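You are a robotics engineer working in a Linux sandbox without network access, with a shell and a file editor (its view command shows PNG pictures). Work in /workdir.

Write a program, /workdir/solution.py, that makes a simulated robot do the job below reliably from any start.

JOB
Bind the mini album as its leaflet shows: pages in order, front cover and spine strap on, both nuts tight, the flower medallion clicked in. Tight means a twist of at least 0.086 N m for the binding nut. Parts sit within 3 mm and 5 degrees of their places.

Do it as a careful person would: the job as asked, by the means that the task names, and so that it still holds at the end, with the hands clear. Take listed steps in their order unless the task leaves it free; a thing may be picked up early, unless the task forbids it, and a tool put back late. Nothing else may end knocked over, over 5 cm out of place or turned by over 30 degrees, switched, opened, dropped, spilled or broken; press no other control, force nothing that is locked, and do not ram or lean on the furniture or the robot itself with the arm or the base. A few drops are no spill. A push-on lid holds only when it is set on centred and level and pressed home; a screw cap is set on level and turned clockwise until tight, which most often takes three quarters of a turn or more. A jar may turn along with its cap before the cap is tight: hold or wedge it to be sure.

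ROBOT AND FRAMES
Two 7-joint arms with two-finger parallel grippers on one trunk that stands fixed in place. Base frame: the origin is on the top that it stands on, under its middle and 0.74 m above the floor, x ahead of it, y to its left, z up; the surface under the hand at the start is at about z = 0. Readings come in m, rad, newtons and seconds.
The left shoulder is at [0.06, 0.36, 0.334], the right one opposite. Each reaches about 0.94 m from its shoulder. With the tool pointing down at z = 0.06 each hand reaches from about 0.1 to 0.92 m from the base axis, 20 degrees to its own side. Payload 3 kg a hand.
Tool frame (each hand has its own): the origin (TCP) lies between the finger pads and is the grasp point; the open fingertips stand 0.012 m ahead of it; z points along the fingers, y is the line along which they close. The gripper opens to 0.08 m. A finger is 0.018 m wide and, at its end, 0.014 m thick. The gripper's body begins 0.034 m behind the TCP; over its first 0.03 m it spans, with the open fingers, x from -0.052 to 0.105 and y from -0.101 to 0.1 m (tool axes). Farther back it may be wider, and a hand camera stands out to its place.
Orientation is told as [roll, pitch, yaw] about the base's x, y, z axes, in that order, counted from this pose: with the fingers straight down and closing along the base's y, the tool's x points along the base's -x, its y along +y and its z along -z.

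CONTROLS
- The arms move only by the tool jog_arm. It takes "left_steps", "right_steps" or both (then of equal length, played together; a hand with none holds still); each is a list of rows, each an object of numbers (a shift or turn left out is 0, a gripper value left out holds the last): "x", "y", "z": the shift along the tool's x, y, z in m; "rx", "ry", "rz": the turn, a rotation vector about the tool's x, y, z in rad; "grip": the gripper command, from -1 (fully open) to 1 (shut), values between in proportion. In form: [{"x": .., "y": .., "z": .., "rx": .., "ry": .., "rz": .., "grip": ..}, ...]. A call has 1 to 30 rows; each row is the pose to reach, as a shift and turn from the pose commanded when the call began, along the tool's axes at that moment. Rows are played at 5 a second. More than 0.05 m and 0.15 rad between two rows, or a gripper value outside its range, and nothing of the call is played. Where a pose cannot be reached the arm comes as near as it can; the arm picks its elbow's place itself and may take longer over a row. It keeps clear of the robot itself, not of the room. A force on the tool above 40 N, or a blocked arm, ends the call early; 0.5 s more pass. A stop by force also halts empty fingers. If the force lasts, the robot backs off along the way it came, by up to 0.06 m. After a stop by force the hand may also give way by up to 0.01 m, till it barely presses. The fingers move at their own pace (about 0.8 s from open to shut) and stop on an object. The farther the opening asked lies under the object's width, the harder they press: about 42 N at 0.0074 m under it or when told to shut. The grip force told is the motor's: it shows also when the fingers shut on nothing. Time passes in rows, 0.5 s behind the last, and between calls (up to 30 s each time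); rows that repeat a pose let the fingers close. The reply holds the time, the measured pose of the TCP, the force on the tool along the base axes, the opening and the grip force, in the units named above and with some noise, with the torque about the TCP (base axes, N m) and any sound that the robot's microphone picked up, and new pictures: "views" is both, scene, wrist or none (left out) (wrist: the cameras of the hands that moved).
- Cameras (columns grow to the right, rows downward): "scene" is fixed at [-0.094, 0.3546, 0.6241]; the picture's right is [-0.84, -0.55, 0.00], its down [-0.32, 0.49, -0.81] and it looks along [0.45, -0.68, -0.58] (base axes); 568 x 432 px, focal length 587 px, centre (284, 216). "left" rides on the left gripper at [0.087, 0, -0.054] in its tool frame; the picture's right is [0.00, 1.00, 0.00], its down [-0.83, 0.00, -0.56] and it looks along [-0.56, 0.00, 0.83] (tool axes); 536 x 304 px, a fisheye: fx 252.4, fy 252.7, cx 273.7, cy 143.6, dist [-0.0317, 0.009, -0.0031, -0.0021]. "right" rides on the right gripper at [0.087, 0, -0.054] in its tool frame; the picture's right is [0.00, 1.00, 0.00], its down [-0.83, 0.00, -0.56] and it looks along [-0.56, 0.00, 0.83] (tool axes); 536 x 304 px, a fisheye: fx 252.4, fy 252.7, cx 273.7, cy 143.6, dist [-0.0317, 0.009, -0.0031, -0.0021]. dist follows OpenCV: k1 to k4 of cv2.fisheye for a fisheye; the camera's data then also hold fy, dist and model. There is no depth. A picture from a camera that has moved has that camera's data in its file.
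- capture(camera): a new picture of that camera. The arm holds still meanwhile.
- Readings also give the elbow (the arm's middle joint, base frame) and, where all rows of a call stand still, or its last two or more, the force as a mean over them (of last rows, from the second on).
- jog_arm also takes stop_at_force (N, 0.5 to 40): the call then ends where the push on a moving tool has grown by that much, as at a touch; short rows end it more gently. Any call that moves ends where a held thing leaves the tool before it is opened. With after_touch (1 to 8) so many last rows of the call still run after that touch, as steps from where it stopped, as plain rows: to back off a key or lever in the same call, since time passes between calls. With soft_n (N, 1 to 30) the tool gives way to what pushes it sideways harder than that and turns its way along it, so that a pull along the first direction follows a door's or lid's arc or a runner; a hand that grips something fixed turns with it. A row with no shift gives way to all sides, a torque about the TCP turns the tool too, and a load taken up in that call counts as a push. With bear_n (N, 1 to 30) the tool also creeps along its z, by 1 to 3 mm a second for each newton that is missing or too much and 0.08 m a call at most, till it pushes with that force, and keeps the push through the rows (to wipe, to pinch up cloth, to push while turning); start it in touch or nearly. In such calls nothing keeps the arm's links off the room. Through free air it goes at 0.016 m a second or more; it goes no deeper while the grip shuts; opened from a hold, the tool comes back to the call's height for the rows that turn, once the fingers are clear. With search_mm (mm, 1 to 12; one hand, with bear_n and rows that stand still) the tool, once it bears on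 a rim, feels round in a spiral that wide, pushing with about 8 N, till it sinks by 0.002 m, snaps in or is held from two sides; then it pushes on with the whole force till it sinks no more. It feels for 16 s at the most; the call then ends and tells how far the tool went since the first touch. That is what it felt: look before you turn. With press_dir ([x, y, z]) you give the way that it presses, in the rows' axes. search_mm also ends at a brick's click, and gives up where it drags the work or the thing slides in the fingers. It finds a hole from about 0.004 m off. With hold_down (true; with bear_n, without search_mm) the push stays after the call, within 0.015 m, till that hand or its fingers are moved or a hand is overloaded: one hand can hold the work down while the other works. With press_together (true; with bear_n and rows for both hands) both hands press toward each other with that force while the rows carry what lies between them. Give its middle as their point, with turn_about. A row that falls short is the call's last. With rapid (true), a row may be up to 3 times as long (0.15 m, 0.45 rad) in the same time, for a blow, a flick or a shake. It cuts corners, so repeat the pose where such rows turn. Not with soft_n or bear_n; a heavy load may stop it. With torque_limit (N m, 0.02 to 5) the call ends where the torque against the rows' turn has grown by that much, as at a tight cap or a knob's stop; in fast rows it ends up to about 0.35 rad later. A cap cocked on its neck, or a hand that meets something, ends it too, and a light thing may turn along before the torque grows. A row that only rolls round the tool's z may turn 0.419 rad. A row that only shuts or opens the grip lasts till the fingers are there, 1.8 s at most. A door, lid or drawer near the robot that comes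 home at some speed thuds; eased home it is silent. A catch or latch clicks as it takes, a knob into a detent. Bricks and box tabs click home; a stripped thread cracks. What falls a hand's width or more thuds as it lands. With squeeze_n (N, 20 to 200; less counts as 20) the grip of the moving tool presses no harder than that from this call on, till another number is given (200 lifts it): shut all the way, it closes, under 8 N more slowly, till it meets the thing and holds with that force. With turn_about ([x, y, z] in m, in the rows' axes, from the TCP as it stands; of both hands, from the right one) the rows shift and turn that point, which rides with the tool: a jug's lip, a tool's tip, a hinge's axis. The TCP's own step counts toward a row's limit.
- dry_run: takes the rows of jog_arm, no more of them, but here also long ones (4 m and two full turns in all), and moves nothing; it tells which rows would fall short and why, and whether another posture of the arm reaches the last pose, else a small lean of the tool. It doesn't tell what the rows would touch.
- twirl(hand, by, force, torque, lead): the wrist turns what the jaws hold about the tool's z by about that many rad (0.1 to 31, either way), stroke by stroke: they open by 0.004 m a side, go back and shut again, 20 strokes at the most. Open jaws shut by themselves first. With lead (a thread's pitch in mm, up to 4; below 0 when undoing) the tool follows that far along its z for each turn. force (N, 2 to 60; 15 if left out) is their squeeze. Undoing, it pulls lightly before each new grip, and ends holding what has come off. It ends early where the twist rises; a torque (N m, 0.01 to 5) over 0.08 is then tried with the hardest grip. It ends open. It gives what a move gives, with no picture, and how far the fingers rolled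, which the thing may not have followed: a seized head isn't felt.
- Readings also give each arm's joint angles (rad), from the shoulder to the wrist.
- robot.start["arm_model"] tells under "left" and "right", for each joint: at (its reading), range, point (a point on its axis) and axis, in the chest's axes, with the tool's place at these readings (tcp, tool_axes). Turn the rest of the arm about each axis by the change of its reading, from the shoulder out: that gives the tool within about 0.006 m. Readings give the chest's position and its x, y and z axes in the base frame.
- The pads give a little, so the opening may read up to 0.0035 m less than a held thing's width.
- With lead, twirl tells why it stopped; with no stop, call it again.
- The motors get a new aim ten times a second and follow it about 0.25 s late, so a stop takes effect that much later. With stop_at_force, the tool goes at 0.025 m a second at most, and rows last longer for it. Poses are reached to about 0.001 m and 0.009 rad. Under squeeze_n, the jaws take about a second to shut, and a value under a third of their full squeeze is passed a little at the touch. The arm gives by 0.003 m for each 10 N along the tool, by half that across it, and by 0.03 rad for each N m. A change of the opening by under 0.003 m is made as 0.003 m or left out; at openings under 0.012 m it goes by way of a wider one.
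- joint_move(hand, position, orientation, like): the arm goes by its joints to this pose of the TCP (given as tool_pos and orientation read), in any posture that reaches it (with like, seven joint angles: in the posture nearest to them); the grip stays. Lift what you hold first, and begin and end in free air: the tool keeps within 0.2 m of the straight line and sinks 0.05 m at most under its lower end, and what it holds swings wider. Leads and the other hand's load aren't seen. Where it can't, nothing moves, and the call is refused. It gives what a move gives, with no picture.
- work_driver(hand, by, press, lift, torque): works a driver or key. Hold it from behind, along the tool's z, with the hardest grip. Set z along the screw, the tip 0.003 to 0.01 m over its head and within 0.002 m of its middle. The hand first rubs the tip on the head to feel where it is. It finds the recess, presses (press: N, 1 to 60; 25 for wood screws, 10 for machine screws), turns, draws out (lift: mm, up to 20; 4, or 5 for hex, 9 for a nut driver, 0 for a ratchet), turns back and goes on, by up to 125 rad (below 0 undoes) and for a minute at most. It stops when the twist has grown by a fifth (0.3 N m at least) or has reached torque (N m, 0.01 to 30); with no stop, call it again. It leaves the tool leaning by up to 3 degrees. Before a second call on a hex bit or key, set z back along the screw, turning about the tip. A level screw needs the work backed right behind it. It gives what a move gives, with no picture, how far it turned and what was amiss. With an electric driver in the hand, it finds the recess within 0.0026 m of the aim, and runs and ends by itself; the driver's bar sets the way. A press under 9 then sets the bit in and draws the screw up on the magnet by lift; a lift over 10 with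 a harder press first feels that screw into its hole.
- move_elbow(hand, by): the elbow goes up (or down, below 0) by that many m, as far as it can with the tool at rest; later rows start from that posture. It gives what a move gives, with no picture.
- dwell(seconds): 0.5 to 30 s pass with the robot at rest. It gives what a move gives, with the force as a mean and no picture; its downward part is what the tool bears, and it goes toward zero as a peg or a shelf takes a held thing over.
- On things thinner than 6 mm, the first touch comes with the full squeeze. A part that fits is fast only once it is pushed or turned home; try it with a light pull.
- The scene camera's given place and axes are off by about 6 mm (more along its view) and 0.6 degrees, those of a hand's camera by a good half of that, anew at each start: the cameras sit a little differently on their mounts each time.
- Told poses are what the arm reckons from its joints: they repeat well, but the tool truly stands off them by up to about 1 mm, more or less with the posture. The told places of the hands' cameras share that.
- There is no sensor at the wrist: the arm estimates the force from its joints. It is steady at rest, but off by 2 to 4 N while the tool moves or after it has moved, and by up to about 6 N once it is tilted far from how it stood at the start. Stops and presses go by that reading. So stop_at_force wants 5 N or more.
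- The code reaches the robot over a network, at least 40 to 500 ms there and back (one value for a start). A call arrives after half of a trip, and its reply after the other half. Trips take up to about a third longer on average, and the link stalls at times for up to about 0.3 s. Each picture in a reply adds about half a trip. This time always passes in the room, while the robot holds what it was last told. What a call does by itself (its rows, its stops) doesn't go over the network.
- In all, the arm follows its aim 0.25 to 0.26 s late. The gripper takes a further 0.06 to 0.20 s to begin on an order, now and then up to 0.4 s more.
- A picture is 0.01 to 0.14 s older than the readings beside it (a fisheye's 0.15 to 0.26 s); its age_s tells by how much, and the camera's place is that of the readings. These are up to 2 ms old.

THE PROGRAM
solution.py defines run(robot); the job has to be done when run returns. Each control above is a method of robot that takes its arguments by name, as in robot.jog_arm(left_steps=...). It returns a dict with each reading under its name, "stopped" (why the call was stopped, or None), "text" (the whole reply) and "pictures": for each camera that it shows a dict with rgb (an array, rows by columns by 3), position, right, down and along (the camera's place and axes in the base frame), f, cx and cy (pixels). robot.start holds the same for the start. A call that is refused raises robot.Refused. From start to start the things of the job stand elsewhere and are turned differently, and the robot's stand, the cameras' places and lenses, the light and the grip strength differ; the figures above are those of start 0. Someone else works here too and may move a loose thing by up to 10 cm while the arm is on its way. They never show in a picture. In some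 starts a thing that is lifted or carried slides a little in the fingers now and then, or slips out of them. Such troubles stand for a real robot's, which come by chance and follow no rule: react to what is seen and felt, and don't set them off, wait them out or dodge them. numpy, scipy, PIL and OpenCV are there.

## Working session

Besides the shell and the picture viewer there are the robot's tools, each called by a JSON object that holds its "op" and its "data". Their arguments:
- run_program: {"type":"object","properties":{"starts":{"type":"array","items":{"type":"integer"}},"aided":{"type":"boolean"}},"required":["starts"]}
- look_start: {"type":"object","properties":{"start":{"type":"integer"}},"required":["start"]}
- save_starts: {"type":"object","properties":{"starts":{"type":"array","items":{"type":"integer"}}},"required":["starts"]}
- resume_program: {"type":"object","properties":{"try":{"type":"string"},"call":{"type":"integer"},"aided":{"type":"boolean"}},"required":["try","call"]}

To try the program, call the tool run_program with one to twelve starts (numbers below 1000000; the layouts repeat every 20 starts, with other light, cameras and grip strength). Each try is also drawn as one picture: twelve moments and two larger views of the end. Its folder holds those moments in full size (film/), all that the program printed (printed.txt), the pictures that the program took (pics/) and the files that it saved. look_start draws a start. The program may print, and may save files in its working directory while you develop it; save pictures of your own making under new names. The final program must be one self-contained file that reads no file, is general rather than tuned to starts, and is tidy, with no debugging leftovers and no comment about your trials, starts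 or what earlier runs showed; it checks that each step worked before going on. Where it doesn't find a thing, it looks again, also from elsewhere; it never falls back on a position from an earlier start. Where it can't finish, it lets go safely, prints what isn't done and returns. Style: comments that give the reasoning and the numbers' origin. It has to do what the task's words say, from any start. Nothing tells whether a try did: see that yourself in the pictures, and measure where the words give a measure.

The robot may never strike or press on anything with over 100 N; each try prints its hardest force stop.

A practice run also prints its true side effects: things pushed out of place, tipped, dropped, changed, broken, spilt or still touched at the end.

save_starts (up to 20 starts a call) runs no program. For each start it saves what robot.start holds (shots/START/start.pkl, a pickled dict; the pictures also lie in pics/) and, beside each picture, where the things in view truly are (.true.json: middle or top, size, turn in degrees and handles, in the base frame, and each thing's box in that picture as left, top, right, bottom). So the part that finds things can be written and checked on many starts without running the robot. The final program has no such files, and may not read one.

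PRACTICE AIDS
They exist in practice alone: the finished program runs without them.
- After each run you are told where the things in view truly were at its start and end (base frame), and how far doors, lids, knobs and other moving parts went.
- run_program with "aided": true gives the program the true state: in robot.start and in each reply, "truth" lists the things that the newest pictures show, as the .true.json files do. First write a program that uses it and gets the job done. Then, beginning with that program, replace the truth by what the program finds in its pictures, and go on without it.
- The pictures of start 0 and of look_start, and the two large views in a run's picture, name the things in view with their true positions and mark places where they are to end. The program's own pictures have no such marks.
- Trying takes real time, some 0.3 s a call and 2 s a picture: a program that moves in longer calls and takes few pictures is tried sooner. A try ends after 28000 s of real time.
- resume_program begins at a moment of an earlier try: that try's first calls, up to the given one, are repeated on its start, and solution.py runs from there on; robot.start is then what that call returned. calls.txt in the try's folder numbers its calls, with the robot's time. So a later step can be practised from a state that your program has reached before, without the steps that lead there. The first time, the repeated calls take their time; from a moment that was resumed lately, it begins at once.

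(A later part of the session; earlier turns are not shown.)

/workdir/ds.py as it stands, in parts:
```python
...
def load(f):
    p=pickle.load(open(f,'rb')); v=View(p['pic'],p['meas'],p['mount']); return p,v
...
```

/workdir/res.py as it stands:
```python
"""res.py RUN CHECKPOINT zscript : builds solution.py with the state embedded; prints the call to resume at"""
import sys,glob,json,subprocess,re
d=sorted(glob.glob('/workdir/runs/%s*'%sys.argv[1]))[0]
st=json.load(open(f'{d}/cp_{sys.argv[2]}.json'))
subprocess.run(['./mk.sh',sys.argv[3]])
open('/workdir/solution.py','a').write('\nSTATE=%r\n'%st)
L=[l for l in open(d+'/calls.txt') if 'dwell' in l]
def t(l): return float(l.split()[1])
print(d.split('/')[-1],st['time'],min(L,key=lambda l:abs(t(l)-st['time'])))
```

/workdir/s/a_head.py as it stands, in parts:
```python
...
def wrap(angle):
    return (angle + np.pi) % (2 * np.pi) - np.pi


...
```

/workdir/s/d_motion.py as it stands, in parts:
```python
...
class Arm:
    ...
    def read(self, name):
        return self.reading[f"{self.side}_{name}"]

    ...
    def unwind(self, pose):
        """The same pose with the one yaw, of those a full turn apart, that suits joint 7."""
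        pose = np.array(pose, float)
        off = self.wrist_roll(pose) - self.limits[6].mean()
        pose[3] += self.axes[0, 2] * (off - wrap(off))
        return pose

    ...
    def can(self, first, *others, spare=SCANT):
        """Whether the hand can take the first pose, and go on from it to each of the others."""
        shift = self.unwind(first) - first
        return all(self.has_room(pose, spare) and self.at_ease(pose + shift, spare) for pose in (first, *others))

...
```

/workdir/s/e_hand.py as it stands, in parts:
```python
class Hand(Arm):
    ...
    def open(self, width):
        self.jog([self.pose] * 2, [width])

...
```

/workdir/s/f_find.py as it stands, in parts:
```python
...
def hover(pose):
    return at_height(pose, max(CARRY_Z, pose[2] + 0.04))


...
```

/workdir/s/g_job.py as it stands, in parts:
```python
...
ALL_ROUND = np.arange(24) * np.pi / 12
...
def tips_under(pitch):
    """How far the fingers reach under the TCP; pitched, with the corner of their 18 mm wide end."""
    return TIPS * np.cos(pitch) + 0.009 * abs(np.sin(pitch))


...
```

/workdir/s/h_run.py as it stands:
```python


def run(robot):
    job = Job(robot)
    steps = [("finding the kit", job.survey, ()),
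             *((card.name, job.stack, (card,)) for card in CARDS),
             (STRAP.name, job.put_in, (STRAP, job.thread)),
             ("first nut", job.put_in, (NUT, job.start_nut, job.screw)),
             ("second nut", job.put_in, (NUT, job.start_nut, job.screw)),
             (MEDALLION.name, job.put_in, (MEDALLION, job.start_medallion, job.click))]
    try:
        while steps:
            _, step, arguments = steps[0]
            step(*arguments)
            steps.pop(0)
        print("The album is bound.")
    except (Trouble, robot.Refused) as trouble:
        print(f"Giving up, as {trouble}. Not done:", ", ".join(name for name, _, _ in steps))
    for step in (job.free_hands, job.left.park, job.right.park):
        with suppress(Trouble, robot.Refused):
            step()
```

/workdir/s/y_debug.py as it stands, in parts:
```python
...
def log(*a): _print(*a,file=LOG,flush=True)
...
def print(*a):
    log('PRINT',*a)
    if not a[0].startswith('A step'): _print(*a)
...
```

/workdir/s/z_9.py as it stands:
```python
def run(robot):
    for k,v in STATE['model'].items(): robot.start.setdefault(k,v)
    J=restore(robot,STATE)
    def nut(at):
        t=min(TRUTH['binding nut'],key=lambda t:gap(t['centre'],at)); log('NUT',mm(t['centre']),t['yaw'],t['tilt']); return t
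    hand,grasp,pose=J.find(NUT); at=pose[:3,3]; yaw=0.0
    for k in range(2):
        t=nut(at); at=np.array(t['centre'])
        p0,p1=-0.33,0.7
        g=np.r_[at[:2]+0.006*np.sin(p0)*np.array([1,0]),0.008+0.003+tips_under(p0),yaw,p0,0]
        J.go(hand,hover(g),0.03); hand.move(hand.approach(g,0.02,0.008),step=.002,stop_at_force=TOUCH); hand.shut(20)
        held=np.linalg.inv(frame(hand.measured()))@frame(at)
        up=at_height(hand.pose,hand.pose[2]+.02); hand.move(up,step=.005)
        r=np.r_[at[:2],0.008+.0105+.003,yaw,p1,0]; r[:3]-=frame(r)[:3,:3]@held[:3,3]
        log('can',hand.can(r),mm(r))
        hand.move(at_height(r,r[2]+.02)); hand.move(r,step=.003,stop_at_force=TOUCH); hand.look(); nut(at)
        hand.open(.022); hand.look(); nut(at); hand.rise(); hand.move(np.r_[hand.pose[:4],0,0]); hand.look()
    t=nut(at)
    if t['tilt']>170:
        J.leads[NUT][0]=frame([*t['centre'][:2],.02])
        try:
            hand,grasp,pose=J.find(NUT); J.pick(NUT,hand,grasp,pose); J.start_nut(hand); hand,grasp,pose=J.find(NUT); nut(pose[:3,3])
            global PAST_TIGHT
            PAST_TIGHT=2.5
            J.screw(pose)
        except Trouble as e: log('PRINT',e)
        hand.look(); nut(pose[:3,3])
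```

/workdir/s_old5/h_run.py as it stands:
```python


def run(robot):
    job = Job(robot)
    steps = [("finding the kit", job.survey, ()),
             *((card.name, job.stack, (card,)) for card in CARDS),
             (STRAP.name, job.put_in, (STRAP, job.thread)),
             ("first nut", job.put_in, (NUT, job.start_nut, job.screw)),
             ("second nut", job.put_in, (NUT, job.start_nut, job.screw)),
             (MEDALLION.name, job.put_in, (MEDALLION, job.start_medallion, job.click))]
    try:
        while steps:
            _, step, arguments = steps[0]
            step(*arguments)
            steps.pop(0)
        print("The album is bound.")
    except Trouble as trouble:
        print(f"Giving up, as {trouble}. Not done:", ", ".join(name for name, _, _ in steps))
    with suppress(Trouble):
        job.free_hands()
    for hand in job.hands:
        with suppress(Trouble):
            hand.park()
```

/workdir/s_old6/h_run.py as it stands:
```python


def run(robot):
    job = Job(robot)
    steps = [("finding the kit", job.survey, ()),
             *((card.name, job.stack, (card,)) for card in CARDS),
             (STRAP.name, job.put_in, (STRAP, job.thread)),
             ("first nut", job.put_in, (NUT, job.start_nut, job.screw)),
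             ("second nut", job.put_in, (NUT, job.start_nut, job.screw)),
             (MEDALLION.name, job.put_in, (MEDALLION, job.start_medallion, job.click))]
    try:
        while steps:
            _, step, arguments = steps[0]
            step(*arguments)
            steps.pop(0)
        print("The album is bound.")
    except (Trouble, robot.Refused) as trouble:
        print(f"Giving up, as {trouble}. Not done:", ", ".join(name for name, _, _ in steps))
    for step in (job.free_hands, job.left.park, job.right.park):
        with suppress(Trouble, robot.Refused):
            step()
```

```bash
cd /workdir && python - <<'E'
s=open('s/z_9.py').read()
s=s.replace("""        g=np.r_[at[:2]+0.006*np.sin(p0)*np.array([1,0]),0.008+0.003+tips_under(p0),yaw,p0,0]
""","""        for hand,yaw in product(J.hands,sorted(wrap(ALL_ROUND),key=abs)):
            g=np.r_[at[:2]+0.006*np.sin(p0)*np.array([np.cos(yaw),np.sin(yaw)]),0.008+0.003+tips_under(p0),yaw,p0,0]
            r=np.r_[at[:2],0.026,yaw,p1,0]
            if hand.can(g,hover(g),r,hover(r)): break
        log('CHOICE',hand.side,yaw); g=hand.unwind(g); yaw=g[3]
""")
open('s/z_9.py','w').write(s)
E
python res.py 047_start109 strap s/z_9.py; cat s/y_debug.py | head -100
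```

```text
047_start109 644.0 429 644.0 s dwell


# ---- debugging only
import pickle, json, time, os
LOG=open('log.txt','w')
_print=print
def log(*a): _print(*a,file=LOG,flush=True)
def mm(x): return np.round(np.asarray(x)*1000,1).tolist()
TRUTH={}; COUNT=[0]
def tnote(rep):
    seen={}
    for t in rep.get('truth') or []: seen.setdefault(t['name'],[]).append(t)
    TRUTH.update(seen)
def tshow(*names): return [(n[:12],t['centre'],t['yaw']+90,t['tilt']) for n in names for t in TRUTH.get(n,[])]
def _look(self):
    self.reading=self.robot.dwell(seconds=0.5); self.check_load()
    rep=self.robot.capture(camera=self.side); tnote(rep); COUNT[0]+=1
    pickle.dump(dict(pic=rep['pictures'][self.side],truth=rep.get('truth'),cmd=self.pose,side=self.side,meas=self.measured(),mount=self.mount,held=self.held,load=self.load and self.load.name),open('v%03d.pkl'%COUNT[0],'wb'))
    log('  v%03d'%COUNT[0],'t%.0f'%self.reading['time'],self.side,mm(self.measured()),'q3 %.2f'%self.read('joint angles')[2],'open',self.read('opening'),'F',self.read('contact_force'),'Mz',self.read('moment')[2],'g',self.read('finger_force'))
    return View(rep['pictures'][self.side],self.measured(),self.mount)
Hand.look=_look
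def spy(cls,name,show):
    f=getattr(cls,name)
    def g(self,*a,**k):
        r=f(self,*a,**k); log(name,*show(self,r,*a)); return r
    setattr(cls,name,g)
spy(Hand,'calibrate',lambda s,r,a:(mm(s.mount),{p.name[:3]:len(v) for p,v in a.items()}))
spy(Hand,'see_load',lambda s,r,*a:(s.load.name,'held',mm(pose_of(s.held)),'at',mm(pose_of(r)),'share %.2f'%SHARE[0],near(s.load,r)))
spy(Lookout,'see_album',lambda s,r,*a:(mm(pose_of(s.album)[[0,1,3]]),'share %.2f'%SHARE[0],near(BACK,s.album)))
SHARE=[0]
_bf=Shape.best_fit
def bf(self,*a):
    r=_bf(self,*a); SHARE[0]=r[1]; return r
Shape.best_fit=bf
def near(part,pose):
    ts=[t for n in TRUTH for t in TRUTH[n] if part.name.split()[-1] in n and (part.name.split()[-1]!='cover' or part.name in n) and 'board' not in n]
    if not ts or pose is None: return ''
    t=min(ts,key=lambda t:gap(t['centre'],pose[:2,3])); return 'T',mm(t['centre']),round(wrap(np.radians(t['yaw']+90))*1000),t['tilt'],mm(t['foot_top_z'])
spy(Job,'close_in',lambda s,r,p,l:(p.name,r is not None and (r[0].side,mm(pose_of(r[1])[3:5]),mm(pose_of(r[2])),near(p,r[2]))))
spy(Job,'slide',lambda s,r,g:(mm(pose_of(g)[[0,1,3]]),))
spy(Shape,'triangulate',lambda s,r,*a:(mm(pose_of(r[0])),r[1]))
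spy(Lookout,'sight',lambda s,r,v,p,l:(p.name,r is not None and mm(pose_of(r))))
def print(*a):
    log('PRINT',*a)
    if not a[0].startswith('A step'): _print(*a)
PARTS={p.name:p for p in [BACK,STRAP,NUT,MEDALLION]+CARDS}
def checkpoint(J,name):
    r=J.robot.dwell(seconds=0.5)
    L=lambda x: None if x is None else np.round(x,6).tolist()
    st=dict(time=r['time'],leads={p.name:[L(x) for x in l] for p,l in J.leads.items()},album=L(J.album),top=J.top.name,bound=J.bound,boards=L(J.boards),count=COUNT[0],
        hands=[dict(mount=L(h.mount),row=L(h.row),pose=L(h.pose),held=L(h.held),origin=L(h.origin),load=h.load and h.load.name,vp=L(J.viewpoints[h])) for h in J.hands],model={k:J.model[k] for k in J.model})
    json.dump(st,open('cp_%s.json'%name,'w')); log('CHECKPOINT',name,r['time'])
def restore(robot,st):
    for k,v in st['model'].items(): robot.start.setdefault(k,v)
    robot.start.update(st['model'])
    J=Job(robot); J.model=st['model']; A=lambda x: None if x is None else np.array(x)
    J.leads.update({PARTS[n]:[A(x) for x in l] for n,l in st['leads'].items()}); J.album=A(st['album']); J.top=PARTS[st['top']]; J.bound=st['bound']; J.boards=A(st['boards']); COUNT[0]=st['count']
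    for h,s in zip(J.hands,st['hands']):
        h.mount,h.row,h.pose,h.held,h.load=A(s['mount']),A(s['row']),A(s['pose']),A(s['held']),PARTS.get(s['load']); J.viewpoints[h]=A(s['vp']); h.origin=A(s['origin'])
    return J
_init=Job.__init__
def init(J,robot):
    tnote(robot.start); _init(J,robot); J.model=json.loads(json.dumps({k:robot.start[k] for k in ('arm_model','chest position')},default=lambda x:x.tolist()))
Job.__init__=init
def _sv(s,r):
    for p,l in s.leads.items(): log(p.name,[mm(pose_of(x)[:4]) for x in l])
    checkpoint(s,'survey'); return ()
spy(Lookout,'survey',_sv)
spy(Job,'put_in',lambda s,r,p,*a:(checkpoint(s,p.name.split()[p in (STRAP,NUT,MEDALLION)]+(str(s.bound) if p is NUT else '')),))
_drive=Arm.drive
HARD=['']
def drive(self,control,goal,**o):
    r=_drive(self,control,goal,**o)
    extra=[l for l in self.reading['text'].split('\n') if not l.startswith(('left','right','chest','time','stop')) and l!=HARD[0]]
    for l in extra:
        if l.startswith('hardest'): HARD[0]=l
    if not r or extra: log('  JOG',r,(self.reading['stopped'] or '')[11:70],mm(goal),mm(self.measured()),self.read('contact_force'),extra)
    if 'by' in o: log('  ELBOW',self.side,'q3',self.read('joint angles')[2])
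    if 'like' in o: log('  SWING',self.side,mm(goal),'q3',self.read('joint angles')[2])
    return r
Arm.drive=drive
def scene(robot,*names):
    tnote(robot.capture(camera='scene')); return [(t['centre'],t['yaw']) for n in names for t in TRUTH.get(n,[])]

def nutinfo():
    a=TRUTH['album back cover'][0]; return a['yaw'],[((t['yaw']-a['yaw'])%360,t['centre'][2]) for t in TRUTH.get('binding nut',[]) if gap(t['centre'],a['centre'])<.05]
spy(Job,'see_swing',lambda s,r,v:('%.2f'%r,)+(('T %.2f'%wrap(np.radians(nutinfo()[0]+90)-pose_of(s.album)[3]),nutinfo()[1]) if TRUTH else ()))
spy(Job,'turn_nut',lambda s,r,t:(t,r))
_clear=Arm.clear
def clear(self,poses):
    r=_clear(self,poses)
    if not r: log('  NOTCLEAR',self.side,mm(poses[0]),mm(poses[-1]))
    return r
Arm.clear=clear
spy(Job,'drag',lambda s,r,p,o:(p.name,mm(pose_of(o)),r is not None and mm(pose_of(r))))
spy(Hand,'shut',lambda s,r,q:(mm(s.measured()),s.read('opening'),s.read('finger_force'),s.read('contact_force')))
```

{"op": "resume_program", "data": {"try": "047_start109", "call": 429, "aided": true}}

```text
start 109: the program ran to its end; ended at 652 s after 8 calls; force stops 0; side effects: none; picture: runs/051_start109/film.png
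truly, at the start (base frame, m): album back cover middle [0.231, -0.104, 0.012], turned -17.0 degrees; album page middle [0.379, -0.292, 0.017], turned -92.0 degrees; album page middle [0.388, 0.06, 0.017], turned -92.0 degrees; album page middle [0.381, -0.204, 0.017], turned -92.0 degrees; album page middle [0.386, -0.028, 0.017], turned -92.0 degrees; album front cover middle [0.384, -0.116, 0.018], turned -92.0 degrees; spine strap middle [0.202, 0.106, 0.021], turned -116.0 degrees; binding nut middle [0.25, -0.224, 0.014], turned -42.0 degrees; binding nut middle [0.245, -0.305, 0.014], turned 10.0 degrees; flower medallion middle [0.18, 0.061, 0.02], turned -116.0 degrees; album leaflet middle [0.578, -0.149, 0.133], turned -88.0 degrees; brush glue middle [0.395, 0.22, 0.068], turned -90.0 degrees; navy card back middle [0.402, 0.29, 0.019], turned -90.0 degrees; inked core middle [0.33, 0.22, 0.02], turned -90.0 degrees; charm leaflet middle [0.584, 0.46, 0.133], turned -90.0 degrees; right layer board middle [0.325, 0.255, 0.022], turned -90.0 degrees
truly, at the end (base frame, m): album back cover middle [0.231, -0.105, 0.012], turned -16.0 degrees; album page middle [0.231, -0.105, 0.004], turned -16.0 degrees; album page middle [0.231, -0.105, 0.011], turned -16.0 degrees; album front cover middle [0.231, -0.105, 0.014], turned -16.0 degrees; spine strap middle [0.211, -0.099, 0.02], turned -16.0 degrees; binding nut middle [0.25, -0.224, 0.014], turned -42.0 degrees; binding nut middle [0.245, -0.305, 0.014], turned 10.0 degrees; flower medallion middle [0.18, 0.061, 0.02], turned -116.0 degrees; nut board middle [0.258, -0.266, 0.004], turned -96.0 degrees; page board middle [0.384, -0.116, 0.008], turned -92.0 degrees; album leaflet middle [0.578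, -0.149, 0.133], turned -88.0 degrees; trim board middle [0.19, 0.083, 0.008], turned -116.0 degrees
FAILED approach(g,0.02,0.008),step=.002,stop_at_force=TOUCH); hand.shut(20)
    ~~~~^^^^^^^^^^^^^^^^^^^^
  File "solution.py", line 910, in go
    raise Trouble(f"the {hand.side} hand has no way to {np.round(pose[:4], 2).tolist()}")
<run_path>.Trouble: the right hand has no way to [0.25, -0.3, 0.07, 3.14]
```

```bash
cd /workdir && cat runs/051_start109/log.txt | cut -c1-220; python - <<'E'
import json
st=json.load(open('runs/047_start109/cp_strap.json'))
print([h['pose'] for h in st['hands']])
E
```

```text
  v069 t648 left [244.2, -305.1, 67.3, -1832.0, -251.0, 3.0] q3 0.01 open 0.03 F [0.6, -0.4, -0.5] Mz -0.2 g 0.0
sight binding nut [245.2, -304.6, 20.0, -0.0, 0.0, -0.0]
  v070 t652 left [291.9, -317.9, 67.0, -1832.0, -251.0, 3.0] q3 0.02 open 0.03 F [0.1, -0.5, -0.1] Mz -0.13 g 0.0
sight binding nut [245.4, -304.5, 20.0, -0.0, 0.0, -0.0]
triangulate [245.1, -304.8, 19.8, 0.0, 0.0, -0.0] 0.9230769230769231
close_in binding nut ('left', [-1832.6, -250.0], [245.1, -304.8, 19.8, 0.0, 0.0, -0.0], ('T', [245.0, -305.0, 14.0], 1745, 0, [8.0, 20.0]))
NUT [245.0, -305.0, 14.0] 10.0 0
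CHOICE right -3.141592653589793
Traceback (most recent call last):
  File "solution.py", line 1726, in run
    try: _run(robot)
         ~~~~^^^^^^^
  File "solution.py", line 1705, in run
    J.go(hand,hover(g),0.03); hand.move(hand.approach(g,0.02,0.008),step=.002,stop_at_force=TOUCH); hand.shut(20)
    ~~~~^^^^^^^^^^^^^^^^^^^^
  File "solution.py", line 910, in go
    raise Trouble(f"the {hand.side} hand has no way to {np.round(pose[:4], 2).tolist()}")
<run_path>.Trouble: the right hand has no way to [0.25, -0.3, 0.07, 3.14]

[[0.259131, -0.111934, 0.071, -1.85976, 0.0, 0.0], [0.4, -0.36, 0.5, 0.0, 0.0, 0.0]]
```

```bash
cd /workdir && cat mock.py | head -60; cat dev.py | head -40
```

```text
"""offline run of the job's logic with perfect motion and sight; checks routes exist"""
from t23 import *
import sys,copy
exec(open('s/h_run.py').read())
STAT={}
DRIFT=float(os.environ.get('DRIFT',0))
def drifted(h,pose,q):
    d=DRIFT*(1 if abs(q[1])<.25 else .3); wanted,free=frame(pose)[:3,:3]@TOOL_AXES,[0,1,3,4,5,6]; j=q.copy()
    for k in range(40):
        step3=np.clip(d-j[2],-.1,.1); j[2]+=step3; j[0]-=step3
        tcp,tool,axes,piv=h.forward(j); miss=np.r_[pose[:3]-tcp,Rotation.from_matrix(wanted@tool.T).as_rotvec()]
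        if np.linalg.norm(miss)<.002 and step3==0: return j if np.all((j>h.limits[:,0])&(j<h.limits[:,1])) else q
        Jc=np.c_[np.cross(axes,tcp-piv),axes].T[:,free]; st=np.linalg.solve(Jc.T@Jc+1e-4*np.eye(6),Jc.T@miss); j[free]+=st*min(1,.3/abs(st).max())
    return q
def make(s,rng=None,moved=None):
    J=layout(s); W={p:[x.copy() for x in l] for p,l in J.leads.items()}; notes=[]; world=dict(album=J.album.copy(),turns=0)
    if moved: moved(W,world,J)
    robot=J.robot; robot.Refused=KeyError; robot.jog_arm=robot.joint_move=robot.move_elbow=None
    for h in J.hands: h.reading=copy.deepcopy({k:v for k,v in robot.start.items() if k!='pictures'}); h.reading.update(stopped=None,text='snap'*0); h.worst=0
    def drive(h,control,goal,**a):
        q=h.posture(np.array(goal)); r=h.reading; S=h.side+'_'
        if q is None: notes.append('NOIK%s'%np.round(goal,2)); q=np.array(h.read('joint angles'))
        if DRIFT and 'like' not in a and goal[2]<.135: q=drifted(h,np.array(goal),q)
        r[S+'joint angles']=q; r[S+'tool_pos']=np.array(goal[:3]); r[S+'orientation']=wrap(np.array(goal[:2:-1])); h.pose=np.array(goal,float)
        STAT['elbow']=min(STAT.get('elbow',0),h.forward(q)[3][3,1])
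        r[S+'contact_force']=[0,0,10*(goal[2]<.03)]
        if a.get('stop_at_force')==32: h.snapped=True
        for row in a.get(S+'steps',[]):
            if 'grip' in row:
                o=(1-row['grip'])*.04; r[S+'opening'],r[S+'finger_force']=o,0
                if o==0:
                    for p,l in W.items():
                        for x in l:
                            if gap(x[:2,3],goal)<.01 and abs(x[2,3]-goal[2])<.016 and (p is not FRONT and p not in CARDS or x[2,3]>.018 or gap(x[:2,3],world['album'][:2,3])>.02): r[S+'opening'],r[S+'finger_force']=p.width-MM,20; h.got=x
        return True
    for h in J.hands:
        h.drive=lambda c,g,h=h,**a: drive(h,c,g,**a); h.clear=lambda p:True
        h.look=lambda h=h: types.SimpleNamespace(hand=frame(h.pose),place=h.pose[:3])
        h.see_load=lambda v,st=None,h=h: frame(h.pose)@h.held
        def let_go(z,h=h):
            p=h.load; Hand.let_go(h,z); h.got[:]=J.leads[p][0]; world['turns']=0
        h.let_go=let_go
        def travel(goal,opening=None,h=h):
            a=h.pose.copy(); r=Arm.travel(h,goal,opening)
            if not r and h.can(goal): notes.append('noroute %s %s>%s'%(h.side[0],np.round(a[:5],2).tolist(),np.round(goal[:5],2).tolist()))
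            return r
        h.travel=travel
        def glide(goal,o,h=h):
            a=h.pose.copy(); r=Arm.glide(h,goal,o)
            if r and max(a[2],goal[2])>.13: notes.append('highglide %s %s>%s'%(h.side[0],np.round(a[:5],2).tolist(),np.round(goal[:5],2).tolist()))
            return r
        h.glide=glide
        def swing(goal,o,h=h):
            a=h.pose.copy(); r=Arm.swing(h,goal,o)
            if r and h.load: notes.append('loadswing %s %s %s>%s'%(h.side[0],h.load.name,np.round(a[:5],2).tolist(),np.round(goal[:5],2).tolist()))
            return r
        h.swing=swing
    def sight(view,part,lead):
        c=[x for x in W[part] if apart(x,lead)<.15 and J.is_loose(part,x)]
        return min(c,key=lambda x:apart(x,lead)).copy() if c else None
from tools import *
import os,re
for f in sorted(glob.glob('/workdir/s/[a-g]_*.py')): exec(open(f).read())
RUNS=sorted(glob.glob('/workdir/runs/015_*')+glob.glob('/workdir/runs/02[01]_*'))
NAMES=['green','purple','navy','yellow','red']
def TT(d):
    T=json.load(open(d+'/T.json')); o={}
    P=sorted(T['album page']+T['album front cover'],key=lambda t:-t['centre'][1])
    def f(t,z): return frame([t['centre'][0],t['centre'][1],z,np.radians(t['yaw']+90)])
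    for n,t in zip(NAMES,P): o[n]=[f(t,.019 if n=='navy' else .0184)]
    o['back']=[f(T['album back cover'][0],.0027)]
    o['nut']=[f(t,.020) for t in T.get('binding nut',[])]
    o['strap']=[f(T['spine strap'][0],.018)]
    o['medallion']=[f(t,t['centre'][2]+.007) for t in T['flower medallion'][:1]]
    return o
def views(d,pat='.*'):
    for f in sorted(glob.glob(d+'/*.pkl')):
        n=os.path.basename(f)[:-4]
        if re.fullmatch(pat,n): yield n,pk(d,n)
def rgb8(sh): return np.clip(np.exp(sh)-12,0,255).astype(np.uint8)

def V(p,m=np.zeros(6)): return View(p['pic'],p.get('meas',p.get('cmd')),m)
np.set_printoptions(precision=2,suppress=True,linewidth=170)
def PV(d,n):
    p=pk(d,n); return V(p,p['mount'])
def run_dir(n,s=''): return sorted(glob.glob('/workdir/runs/%03d_*%s'%(n,s)))[0]
```

```bash
cd /workdir && cat t43.py; grep -l "slipped" runs/0{3,4}[0-7]_*/log.txt | tr '\n' ' '; echo; python t43.py 047 | cut -c1-200; python t43.py 045| cut -c1-200; python t43.py 048 | cut -c1-200
```

```text
import glob,re,numpy as np,sys
for d in sorted(glob.glob('runs/%s_*'%sys.argv[1])):
    L=open(d+'/log.txt').read().split('\n')
    for i,l in enumerate(L):
        if l.startswith('DROPPING'):
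            p=np.array(eval(l[l.index('['):])); 
            held=[x for x in L[:i] if x.startswith('see_load')][-1]; h=eval(re.search(r'held (\[[^]]*\])',held)[1])
            j=next(k for k in range(i,len(L)) if L[k].startswith('LANDED')); q=np.array(eval(re.search(r'(\[[^]]*\])',L[j-1])[1]))
            land=eval(L[j][L[j].index('['):]); land=min(land,key=lambda t:np.hypot(*(np.array(t[0][:2])-q[:2]))) if land else None
            print(d[-3:],l.split()[2][:5],'z%d'%p[2],'run %3d'%np.hypot(*(q-p)[:2]),'turn %4d'%abs(q[3]-p[3]),'tilt %4d'%(h[4]+p[4]),'->',land and (land[2],int(land[3][0]),'off %d'%np.hypot(*(np.array(land[0][:2])-q[:2]))))
runs/045_start102/log.txt runs/045_start108/log.txt runs/045_start109/log.txt runs/045_start113/log.txt runs/045_start114/log.txt runs/047_start108/log.txt runs/047_start109/log.txt runs/047_start111/log.txt runs/047_start119/log.txt 
200 nut z65 run   0 turn 6281 tilt  248 -> (90, 0, 'off 19')
200 medal z65 run   0 turn    2 tilt    0 -> (180, 0, 'off 39')
200 strap z65 run  27 turn  151 tilt    0 -> (0, 8, 'off 31')
201 nut z65 run  77 turn    0 tilt  251 -> (0, 0, 'off 74')
201 nut z65 run  16 turn    0 tilt   -1 -> (0, 3, 'off 19')
201 nut z65 run  17 turn   18 tilt    0 -> (0, 3, 'off 25')
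201 medal z65 run  11 turn  242 tilt   -2 -> (0, 0, 'off 17')
201 medal z65 run  46 turn   83 tilt    0 -> (0, 0, 'off 54')
201 medal z60 run   0 turn    4 tilt    0 -> (0, 3, 'off 0')
201 strap z65 run  56 turn    1 tilt    0 -> (180, 0, 'off 52')
203 nut z65 run   0 turn    2 tilt    0 -> (180, 3, 'off 25')
203 nut z65 run  33 turn    0 tilt    3 -> None
203 medal z65 run  10 turn  248 tilt    0 -> (0, 3, 'off 12')
203 medal z65 run   9 turn  237 tilt   -2 -> (0, 0, 'off 21')
203 medal z65 run   7 turn  246 tilt    2 -> (2, 0, 'off 12')
204 nut z65 run   0 turn    5 tilt    0 -> (0, 3, 'off 11')
204 nut z65 run  61 turn    0 tilt   -2 -> (0, 0, 'off 80')
204 nut z65 run  30 turn    6 tilt    2 -> (0, 0, 'off 59')
204 medal z65 run  15 turn  215 tilt    3 -> (0, 0, 'off 20')
204 medal z65 run  12 turn  210 tilt   -5 -> (0, 0, 'off 15')
204 medal z65 run  14 turn  233 tilt    0 -> (180, 0, 'off 27')
204 strap z65 run  65 turn  125 tilt    0 -> (0, 8, 'off 97')
206 nut z65 run  13 turn    2 tilt    0 -> (0, 3, 'off 24')
206 nut z65 run  27 turn    5 tilt   -2 -> (90, 0, 'off 39')
206 medal z65 run   5 turn    3 tilt    2 -> (180, 3, 'off 33')
206 strap z65 run  14 turn  221 tilt    0 -> (10, 1, 'off 33')
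206 strap z65 run  31 turn  188 tilt   41 -> (110, 1, 'off 6')
209 nut z65 run  29 turn    2 tilt   -3 -> (0, 3, 'off 29')
209 nut z65 run  29 turn    1 tilt   -2 -> None
209 medal z65 run  46 turn    7 tilt   -1 -> (0, 13, 'off 71')
209 strap z65 run  19 turn  246 tilt  123 -> (0, 16, 'off 89')
211 nut z65 run  21 turn    0 tilt  126 -> (180, 3, 'off 20')
211 nut z65 run   0 turn    2 tilt   -2 -> (180, 3, 'off 2')
211 nut z65 run   0 turn    1 tilt   -2 -> (180, 3, 'off 1')
211 medal z65 run   8 turn  248 tilt    0 -> (0, 16, 'off 11')
211 medal z65 run   8 turn  253 tilt    2 -> (174, -2, 'off 20')
211 strap z65 run  18 turn  187 tilt    2 -> (7, 7, 'off 24')
211 strap z65 run  35 turn    5 tilt    2 -> (178, -1, 'off 25')
213 nut z65 run   0 turn    0 tilt  344 -> (90, -3, 'off 26')
213 medal z65 run  33 turn    0 tilt    3 -> (3, -1, 'off 54')
213 medal z65 run  13 turn  210 tilt   -1 -> (0, 13, 'off 20')
213 medal z65 run  66 turn    0 tilt    3 -> (0, 0, 'off 76')
213 strap z65 run  15 turn   94 tilt  219 -> (0, 0, 'off 18')
213 strap z60 run   0 turn    0 tilt    0 -> (0, 3, 'off 0')
213 strap z65 run   0 turn    7 tilt    0 -> (0, 3, 'off 9')
216 nut z65 run  42 turn    1 tilt    0 -> (0, 0, 'off 45')
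216 nut z65 run   1 turn    0 tilt   -2 -> (0, 3, 'off 3')
216 nut z65 run  10 turn    2 tilt   -2 -> (0, 3, 'off 11')
216 medal z65 run  27 turn   18 tilt  380 -> (180, 0, 'off 8')
216 strap z65 run  18 turn    0 tilt    3 -> (0, 0, 'off 26')
216 strap z65 run  17 turn    2 tilt    0 -> (0, 0, 'off 18')
216 strap z65 run   0 turn    7 tilt    0 -> (177, -1, 'off 18')
219 nut z65 run  62 turn    3 tilt  253 -> (90, -3, 'off 67')
219 medal z65 run   0 turn 6279 tilt  251 -> (0, 3, 'off 4')
219 medal z65 run  43 turn    0 tilt    2 -> (0, 0, 'off 56')
219 medal z65 run  14 turn  216 tilt   -2 -> (0, 0, 'off 16')
219 strap z65 run   4 turn  243 tilt    1 -> (110, -2, 'off 58')
```

```bash
cd /workdir && cat t23.py | head -40; cat ds.py; cat crop.py; cat s/y_drop.txt; cat s/z_7.py | tail -25; cat dsum.py
```

```text
from dev import *
import types,time
def layout(s):
    T=truth(s)
    for d in RUNS:
        if int(d.split('start')[-1])%20==s and os.path.exists(d+'/T.json'):
            T=T+[t for l in json.load(open(d+'/T.json')).values() for t in l]
    def g(n):
        o=[]
        for t in T:
            if t['name']==n and all(gap(t['centre'],q['centre'])>.01 for q in o): o.append(t)
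        return o
    f=lambda t,z: frame([*t['centre'][:2],z,np.radians(t['yaw']+90)])
    F=f(g('album front cover')[0],.019)
    P={CARDS[i]:[F@frame([0,k*.088,0])] for i,k in ((0,-2),(1,2),(2,-1),(3,1),(4,0))}
    P[STRAP]=[f(g('spine strap')[0],.018)]; P[NUT]=[f(t,.02) for t in g('binding nut')]; P[MEDALLION]=[f(g('flower medallion')[0],.0236)]
    J=Job(types.SimpleNamespace(start=load(s))); J.leads.update(P); J.album=f(g('album back cover')[0],0)
    J.boards=[p[:3,3] for l in P.values() for p in l]
    for h in J.hands: h.row=P[CARDS[1]][0]
    return J
if __name__=='__main__':
  for s in range(20):
    J=layout(s); o='L%2d'%s; t=time.time()
    def go(hand,pose,*a): raise KeyError(hand.side,np.round(pose,2))
    J.go=go; sl=J.slide
    def slide(goal):
        global o
        try: sl(goal)
        except KeyError as e: o+=' SLIDE %s by %s'%(e.args,np.round(pose_of(goal)-pose_of(J.album),2)[[0,1,3]])
        J.album=goal
    J.slide=slide; J.make_room(); o+=' %.1fs'%(time.time()-t)
    for part in CARDS+[STRAP,NUT,MEDALLION]:
        for i,p in enumerate(J.leads[part]):
            J.bound=i; r=J.option(part,p,J.album)
            o+=' %s:%s'%(part.name[:3],'----' if r is None else r[0].side[0]+('%.0f/%.2f'%tuple(pose_of(p@r[1])[3:5]*[57.3,1])).replace('/0.00','').replace('/-0.00',''))
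    for post in POSTS:
        try: h,p=J.upright(post,J.album,NUT_TURNS); o+=' S:%s%.0f'%(h.side[0],p[3]*57.3)
        except Trouble: o+=' S:----'
    print(o)
from dev import *
import pickle,random
def load(f):
    p=pickle.load(open(f,'rb')); v=View(p['pic'],p['meas'],p['mount']); return p,v
def files(*runs): return sorted(f for r in runs for f in glob.glob('/workdir/runs/%s_*/v*.pkl'%r))
def short(f): return f.split('/runs/')[1].replace('/v',':')[:-4]
def tposes(p,name,top=None):
    o=[]
    for t in p['truth'] or []:
        if t['name']==name:
            z={'spine strap':t['centre'][2]-.0025,'flower medallion':t['centre'][2]+.004,'binding nut':t['centre'][2]+.006}.get(name,t['centre'][2]+.0012)
            o.append((frame([*t['centre'][:2],z,np.radians(t['yaw']+90)]),t['tilt']))
    return o
def tint(view,pose,pts):
    sh,seen=view.sample(apply(pose,np.c_[pts*MM,np.zeros(len(pts))])[None]); 
    if seen.mean()<.95: return None
    return np.r_[np.median(-np.diff(sh[0]),axis=0),np.median(sh[0].mean(1))]
"""crop.py NAME TILTMIN RUNS... : crops round a part in close pictures, one per landing"""
from ds import *
import sys
name,tmin,tmax=sys.argv[1],float(sys.argv[2]),float(sys.argv[3]); per=int(sys.argv[4]); ims=[]; seen={}
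for f in files(*sys.argv[5:]):
    p,v=load(f)
    if p['meas'][2]>.13 or p['load']: continue
    for t in p['truth'] or []:
        if t['name']==name and tmin<=t['tilt']<=tmax and gap(t['centre'],p['meas'])<.07:
            key=(f.split('/')[-2],round(t['centre'][0],2),round(t['centre'][1],2))
            if seen.get(key,0)>=per: continue
            u=v.project(np.array(t['centre'])); h=75 if 'strap' in name else 38
            if not(h/2<u[0]<536-h/2 and h/2<u[1]<230): continue
            seen[key]=seen.get(key,0)+1
            im=cv2.getRectSubPix(p['pic']['rgb'][...,::-1].copy(),(2*h,2*h),tuple(map(float,u))); im=cv2.resize(im,(228,228),interpolation=cv2.INTER_CUBIC)
            cv2.putText(im,short(f)[9:]+' %d'%t['tilt'],(3,12),0,.42,(255,255,255),1); ims.append(im)
print(len(ims)); ims=ims[:30]
while len(ims)%6: ims.append(ims[0]*0)
cv2.imwrite('/tmp/%s.png'%name.split()[1],np.vstack([np.hstack(ims[i:i+6]) for i in range(0,len(ims),6)]))

# ---- practice only: let the load go at a random row of the carry
import random
DROP=[None]; RND=random.Random()
_jog=Arm.jog
def jog(self,poses,openings=(),**o):
    if self.load and DROP[0] is not None:
        if DROP[0]<len(poses):
            k=max(0,DROP[0]-1); DROP[0]=None; log('DROPPING',self.load.name,mm(poses[k]))
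            ps=(list(poses)+[poses[-1]]*3)[:k+3]
            return _jog(self,ps,[None]*k+[self.load.opening],**o)
        DROP[0]-=len(poses)-1
    return _jog(self,poses,openings,**o)
Arm.jog=jog
_lg=Hand.let_go
def lg(self,z):
    part=self.load; _lg(self,z)
    if DROP[0] is None and ARMED[0]:
        ARMED[0]=False; self.look()
        log('LANDED',part.name,[(mm(t['centre']),t['yaw'],t['tilt'],mm(t['foot_top_z'])) for n in TRUTH for t in TRUTH[n] if n.split()[-1]==part.name.split()[-1] and 'back' not in n and (part in (STRAP,MEDALLION) or gap(t['centre'],self.pose)<.08)])
Hand.let_go=lg
ARMED=[False]
def arm(J,hand,part):
    d=gap(hand.pose,J.album[:2,3]); DROP[0]=RND.randint(1,int(d/.04)+7); ARMED[0]=True
    J.is_loose=lambda p,x: il(p,x) and (p is not NUT or apart(x,other)>.012)
    for part,n in ((NUT,3),(MEDALLION,3),(STRAP,3)):
        home=None; fails=0; k=0
        while k<=n and fails<3:
            try:
                J.free_hands()
                if home is not None: J.search_album()
                hand,grasp,pose=J.find(part)
                if home is None: home=pose
                J.pick(part,hand,grasp,pose)
                log('PICKED',part.name,k); fails=0; k+=1
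                if k>1:
                    J.reach(hand,np.r_[home[:2,3],CARRY_Z,hand.pose[3:]])
                    hand.see_load(hand.look())
                if k>n:
                    J.free_hands(); break
                arm(J,hand,part)
                J.find_album(hand,J.choose_seat(hand)[3]); J.go(hand,at_height(J.choose_seat(hand),CARRY_Z))
                DROP[0]=0; hand.move(at_height(hand.pose,.05),step=.005)
            except (Trouble,robot.Refused) as t:
                log('PRINT',t); DROP[0]=None; fails+='slipped' not in str(t)
                if 'not to be found' in str(t): fails=3
        log('RESULT',part.name,'ok' if k>n else 'FAILED at %d'%k)
        checkpoint(J,part.name.split()[1])
    J.free_hands()
import glob,re,sys
S={'the fingers have no room':'ROOM','the fingers missed':'MISS','not to be found':'LOST','album is not where':'ALB','beside its place':'BESIDE','does not find':'NOFIND','sticks on':'STICK','stopped on its way':'STOP','met something':'MET','slipped':'/','no way to':'NOWAY','does not reach':'NOREACH'}
for d in sorted(glob.glob('runs/%s_*'%sys.argv[1])):
    o=[]
    for l in open(d+'/log.txt'):
        if l.startswith('LANDED'):
            t=[x for x in eval(l[l.index('['):])]; t=max(t,key=lambda x:x[2]) if t else None
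            o.append('\n   '+l.split()[1]+('(%d,z%d)'%(t[2],t[3][1]) if t else '(?)'))
        elif l.startswith('PRINT'): o.append(next((v for k,v in S.items() if k in l),l[6:70].strip()))
        elif l.startswith(('drag','slide','turn_over','nudge')): o.append(l.split()[0]+('-' if 'False' in l else ''))
        elif l.startswith(('RESULT','Trace')): o.append(l.strip())
        elif 'passed its limit' in l: o.append('FORCE')
    print(d[5:],' '.join(o).replace('\n   ',' | '))
```

```bash
cd /workdir && grep -h -B1 -A6 "slipped" runs/045_*/log.txt runs/047_*/log.txt | grep -E "slipped" | sort | uniq -c; python crop.py "binding nut" 60 180 2 048; python crop.py "flower medallion" 60 180 2 048; python crop.py "spine strap" 60 180 2 048; python - <<'E'
import cv2,numpy as np
ims=[cv2.imread('/tmp/%s.png'%n) for n in ('nut','medallion','strap')]
print([i.shape for i in ims])
cv2.imwrite('/tmp/o.png',np.vstack([i[:456] for i in ims]))
E
```

```text
      4 PRINT A step did not work out: the binding nut has slipped out of the fingers
      1 PRINT A step did not work out: the flower medallion has slipped out of the fingers
      1 PRINT A step did not work out: the green page has slipped out of the fingers
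      3 PRINT A step did not work out: the purple page has slipped out of the fingers
      2 PRINT A step did not work out: the red page has slipped out of the fingers
      2 PRINT A step did not work out: the spine strap has slipped out of the fingers
      2 PRINT A step did not work out: the yellow page has slipped out of the fingers
17
13
12
[(684, 1368, 3), (684, 1368, 3), (456, 1368, 3)]
```

View /tmp/o.png

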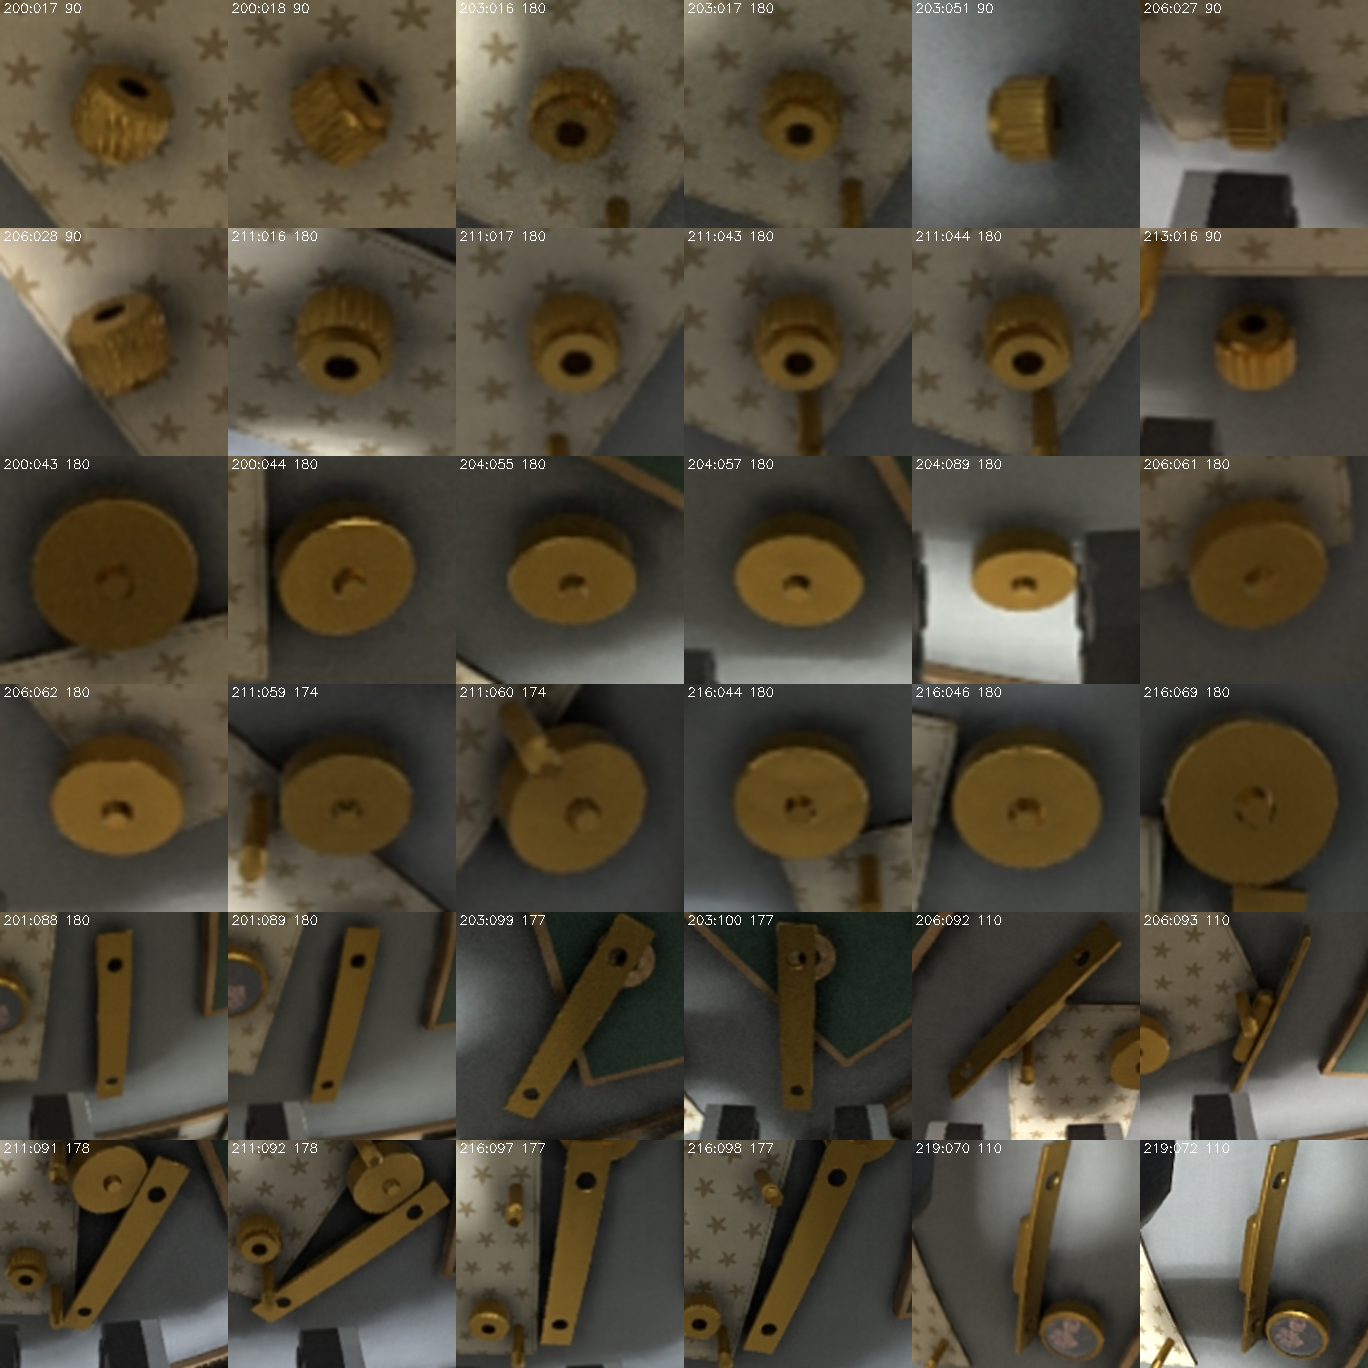

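```bash
cd /workdir && for f in runs/045_*/log.txt runs/047_*/log.txt; do grep -n "slipped" $f | while IFS=: read n rest; do echo "$f ${rest:36}"; tail -n +$n $f | grep -m1 -E "^close_in" | grep -o "('T'.*\|False" ; done; done 2>&1 | paste - - | cut -c1-200
```

```text
runs/045_start102/log.txt ed page has slipped out of the fingers	('T', [224.0, -76.0, 24.0], -17, 4, [19.0, 28.0]))
runs/045_start108/log.txt ed page has slipped out of the fingers	False
runs/045_start109/log.txt urple page has slipped out of the fingers	('T', [386.0, -28.0, 17.0], -35, 0, [16.0, 19.0]))
runs/045_start109/log.txt urple page has slipped out of the fingers	False
runs/045_start113/log.txt ellow page has slipped out of the fingers	('T', [274.0, -159.0, 5.0], -297, 4, [0.0, 11.0]))
runs/045_start114/log.txt pine strap has slipped out of the fingers	('T', [241.0, -134.0, 21.0], 471, 0, [16.0, 25.0]))
runs/045_start114/log.txt inding nut has slipped out of the fingers	False
runs/047_start108/log.txt inding nut has slipped out of the fingers	('T', [150.0, -233.0, 14.0], 1815, 0, [8.0, 20.0]))
runs/047_start108/log.txt inding nut has slipped out of the fingers	('T', [138.0, -195.0, 14.0], 2688, 0, [8.0, 20.0]))
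runs/047_start109/log.txt ellow page has slipped out of the fingers	('T', [230.0, -105.0, 9.0], 1292, 0, [8.0, 11.0]))
runs/047_start111/log.txt reen page has slipped out of the fingers	('T', [186.0, -67.0, 4.0], -454, 0, [3.0, 6.0]))
runs/047_start119/log.txt urple page has slipped out of the fingers	('T', [159.0, -81.0, 7.0], 175, 0, [5.0, 8.0]))
runs/047_start119/log.txt pine strap has slipped out of the fingers	False
runs/047_start119/log.txt inding nut has slipped out of the fingers	('T', [119.0, -221.0, 14.0], 3072, 0, [8.0, 20.0]))
runs/047_start119/log.txt lower medallion has slipped out of the fingers	('T', [153.0, 77.0, 20.0], -349, 0, [13.0, 27.0]))
```

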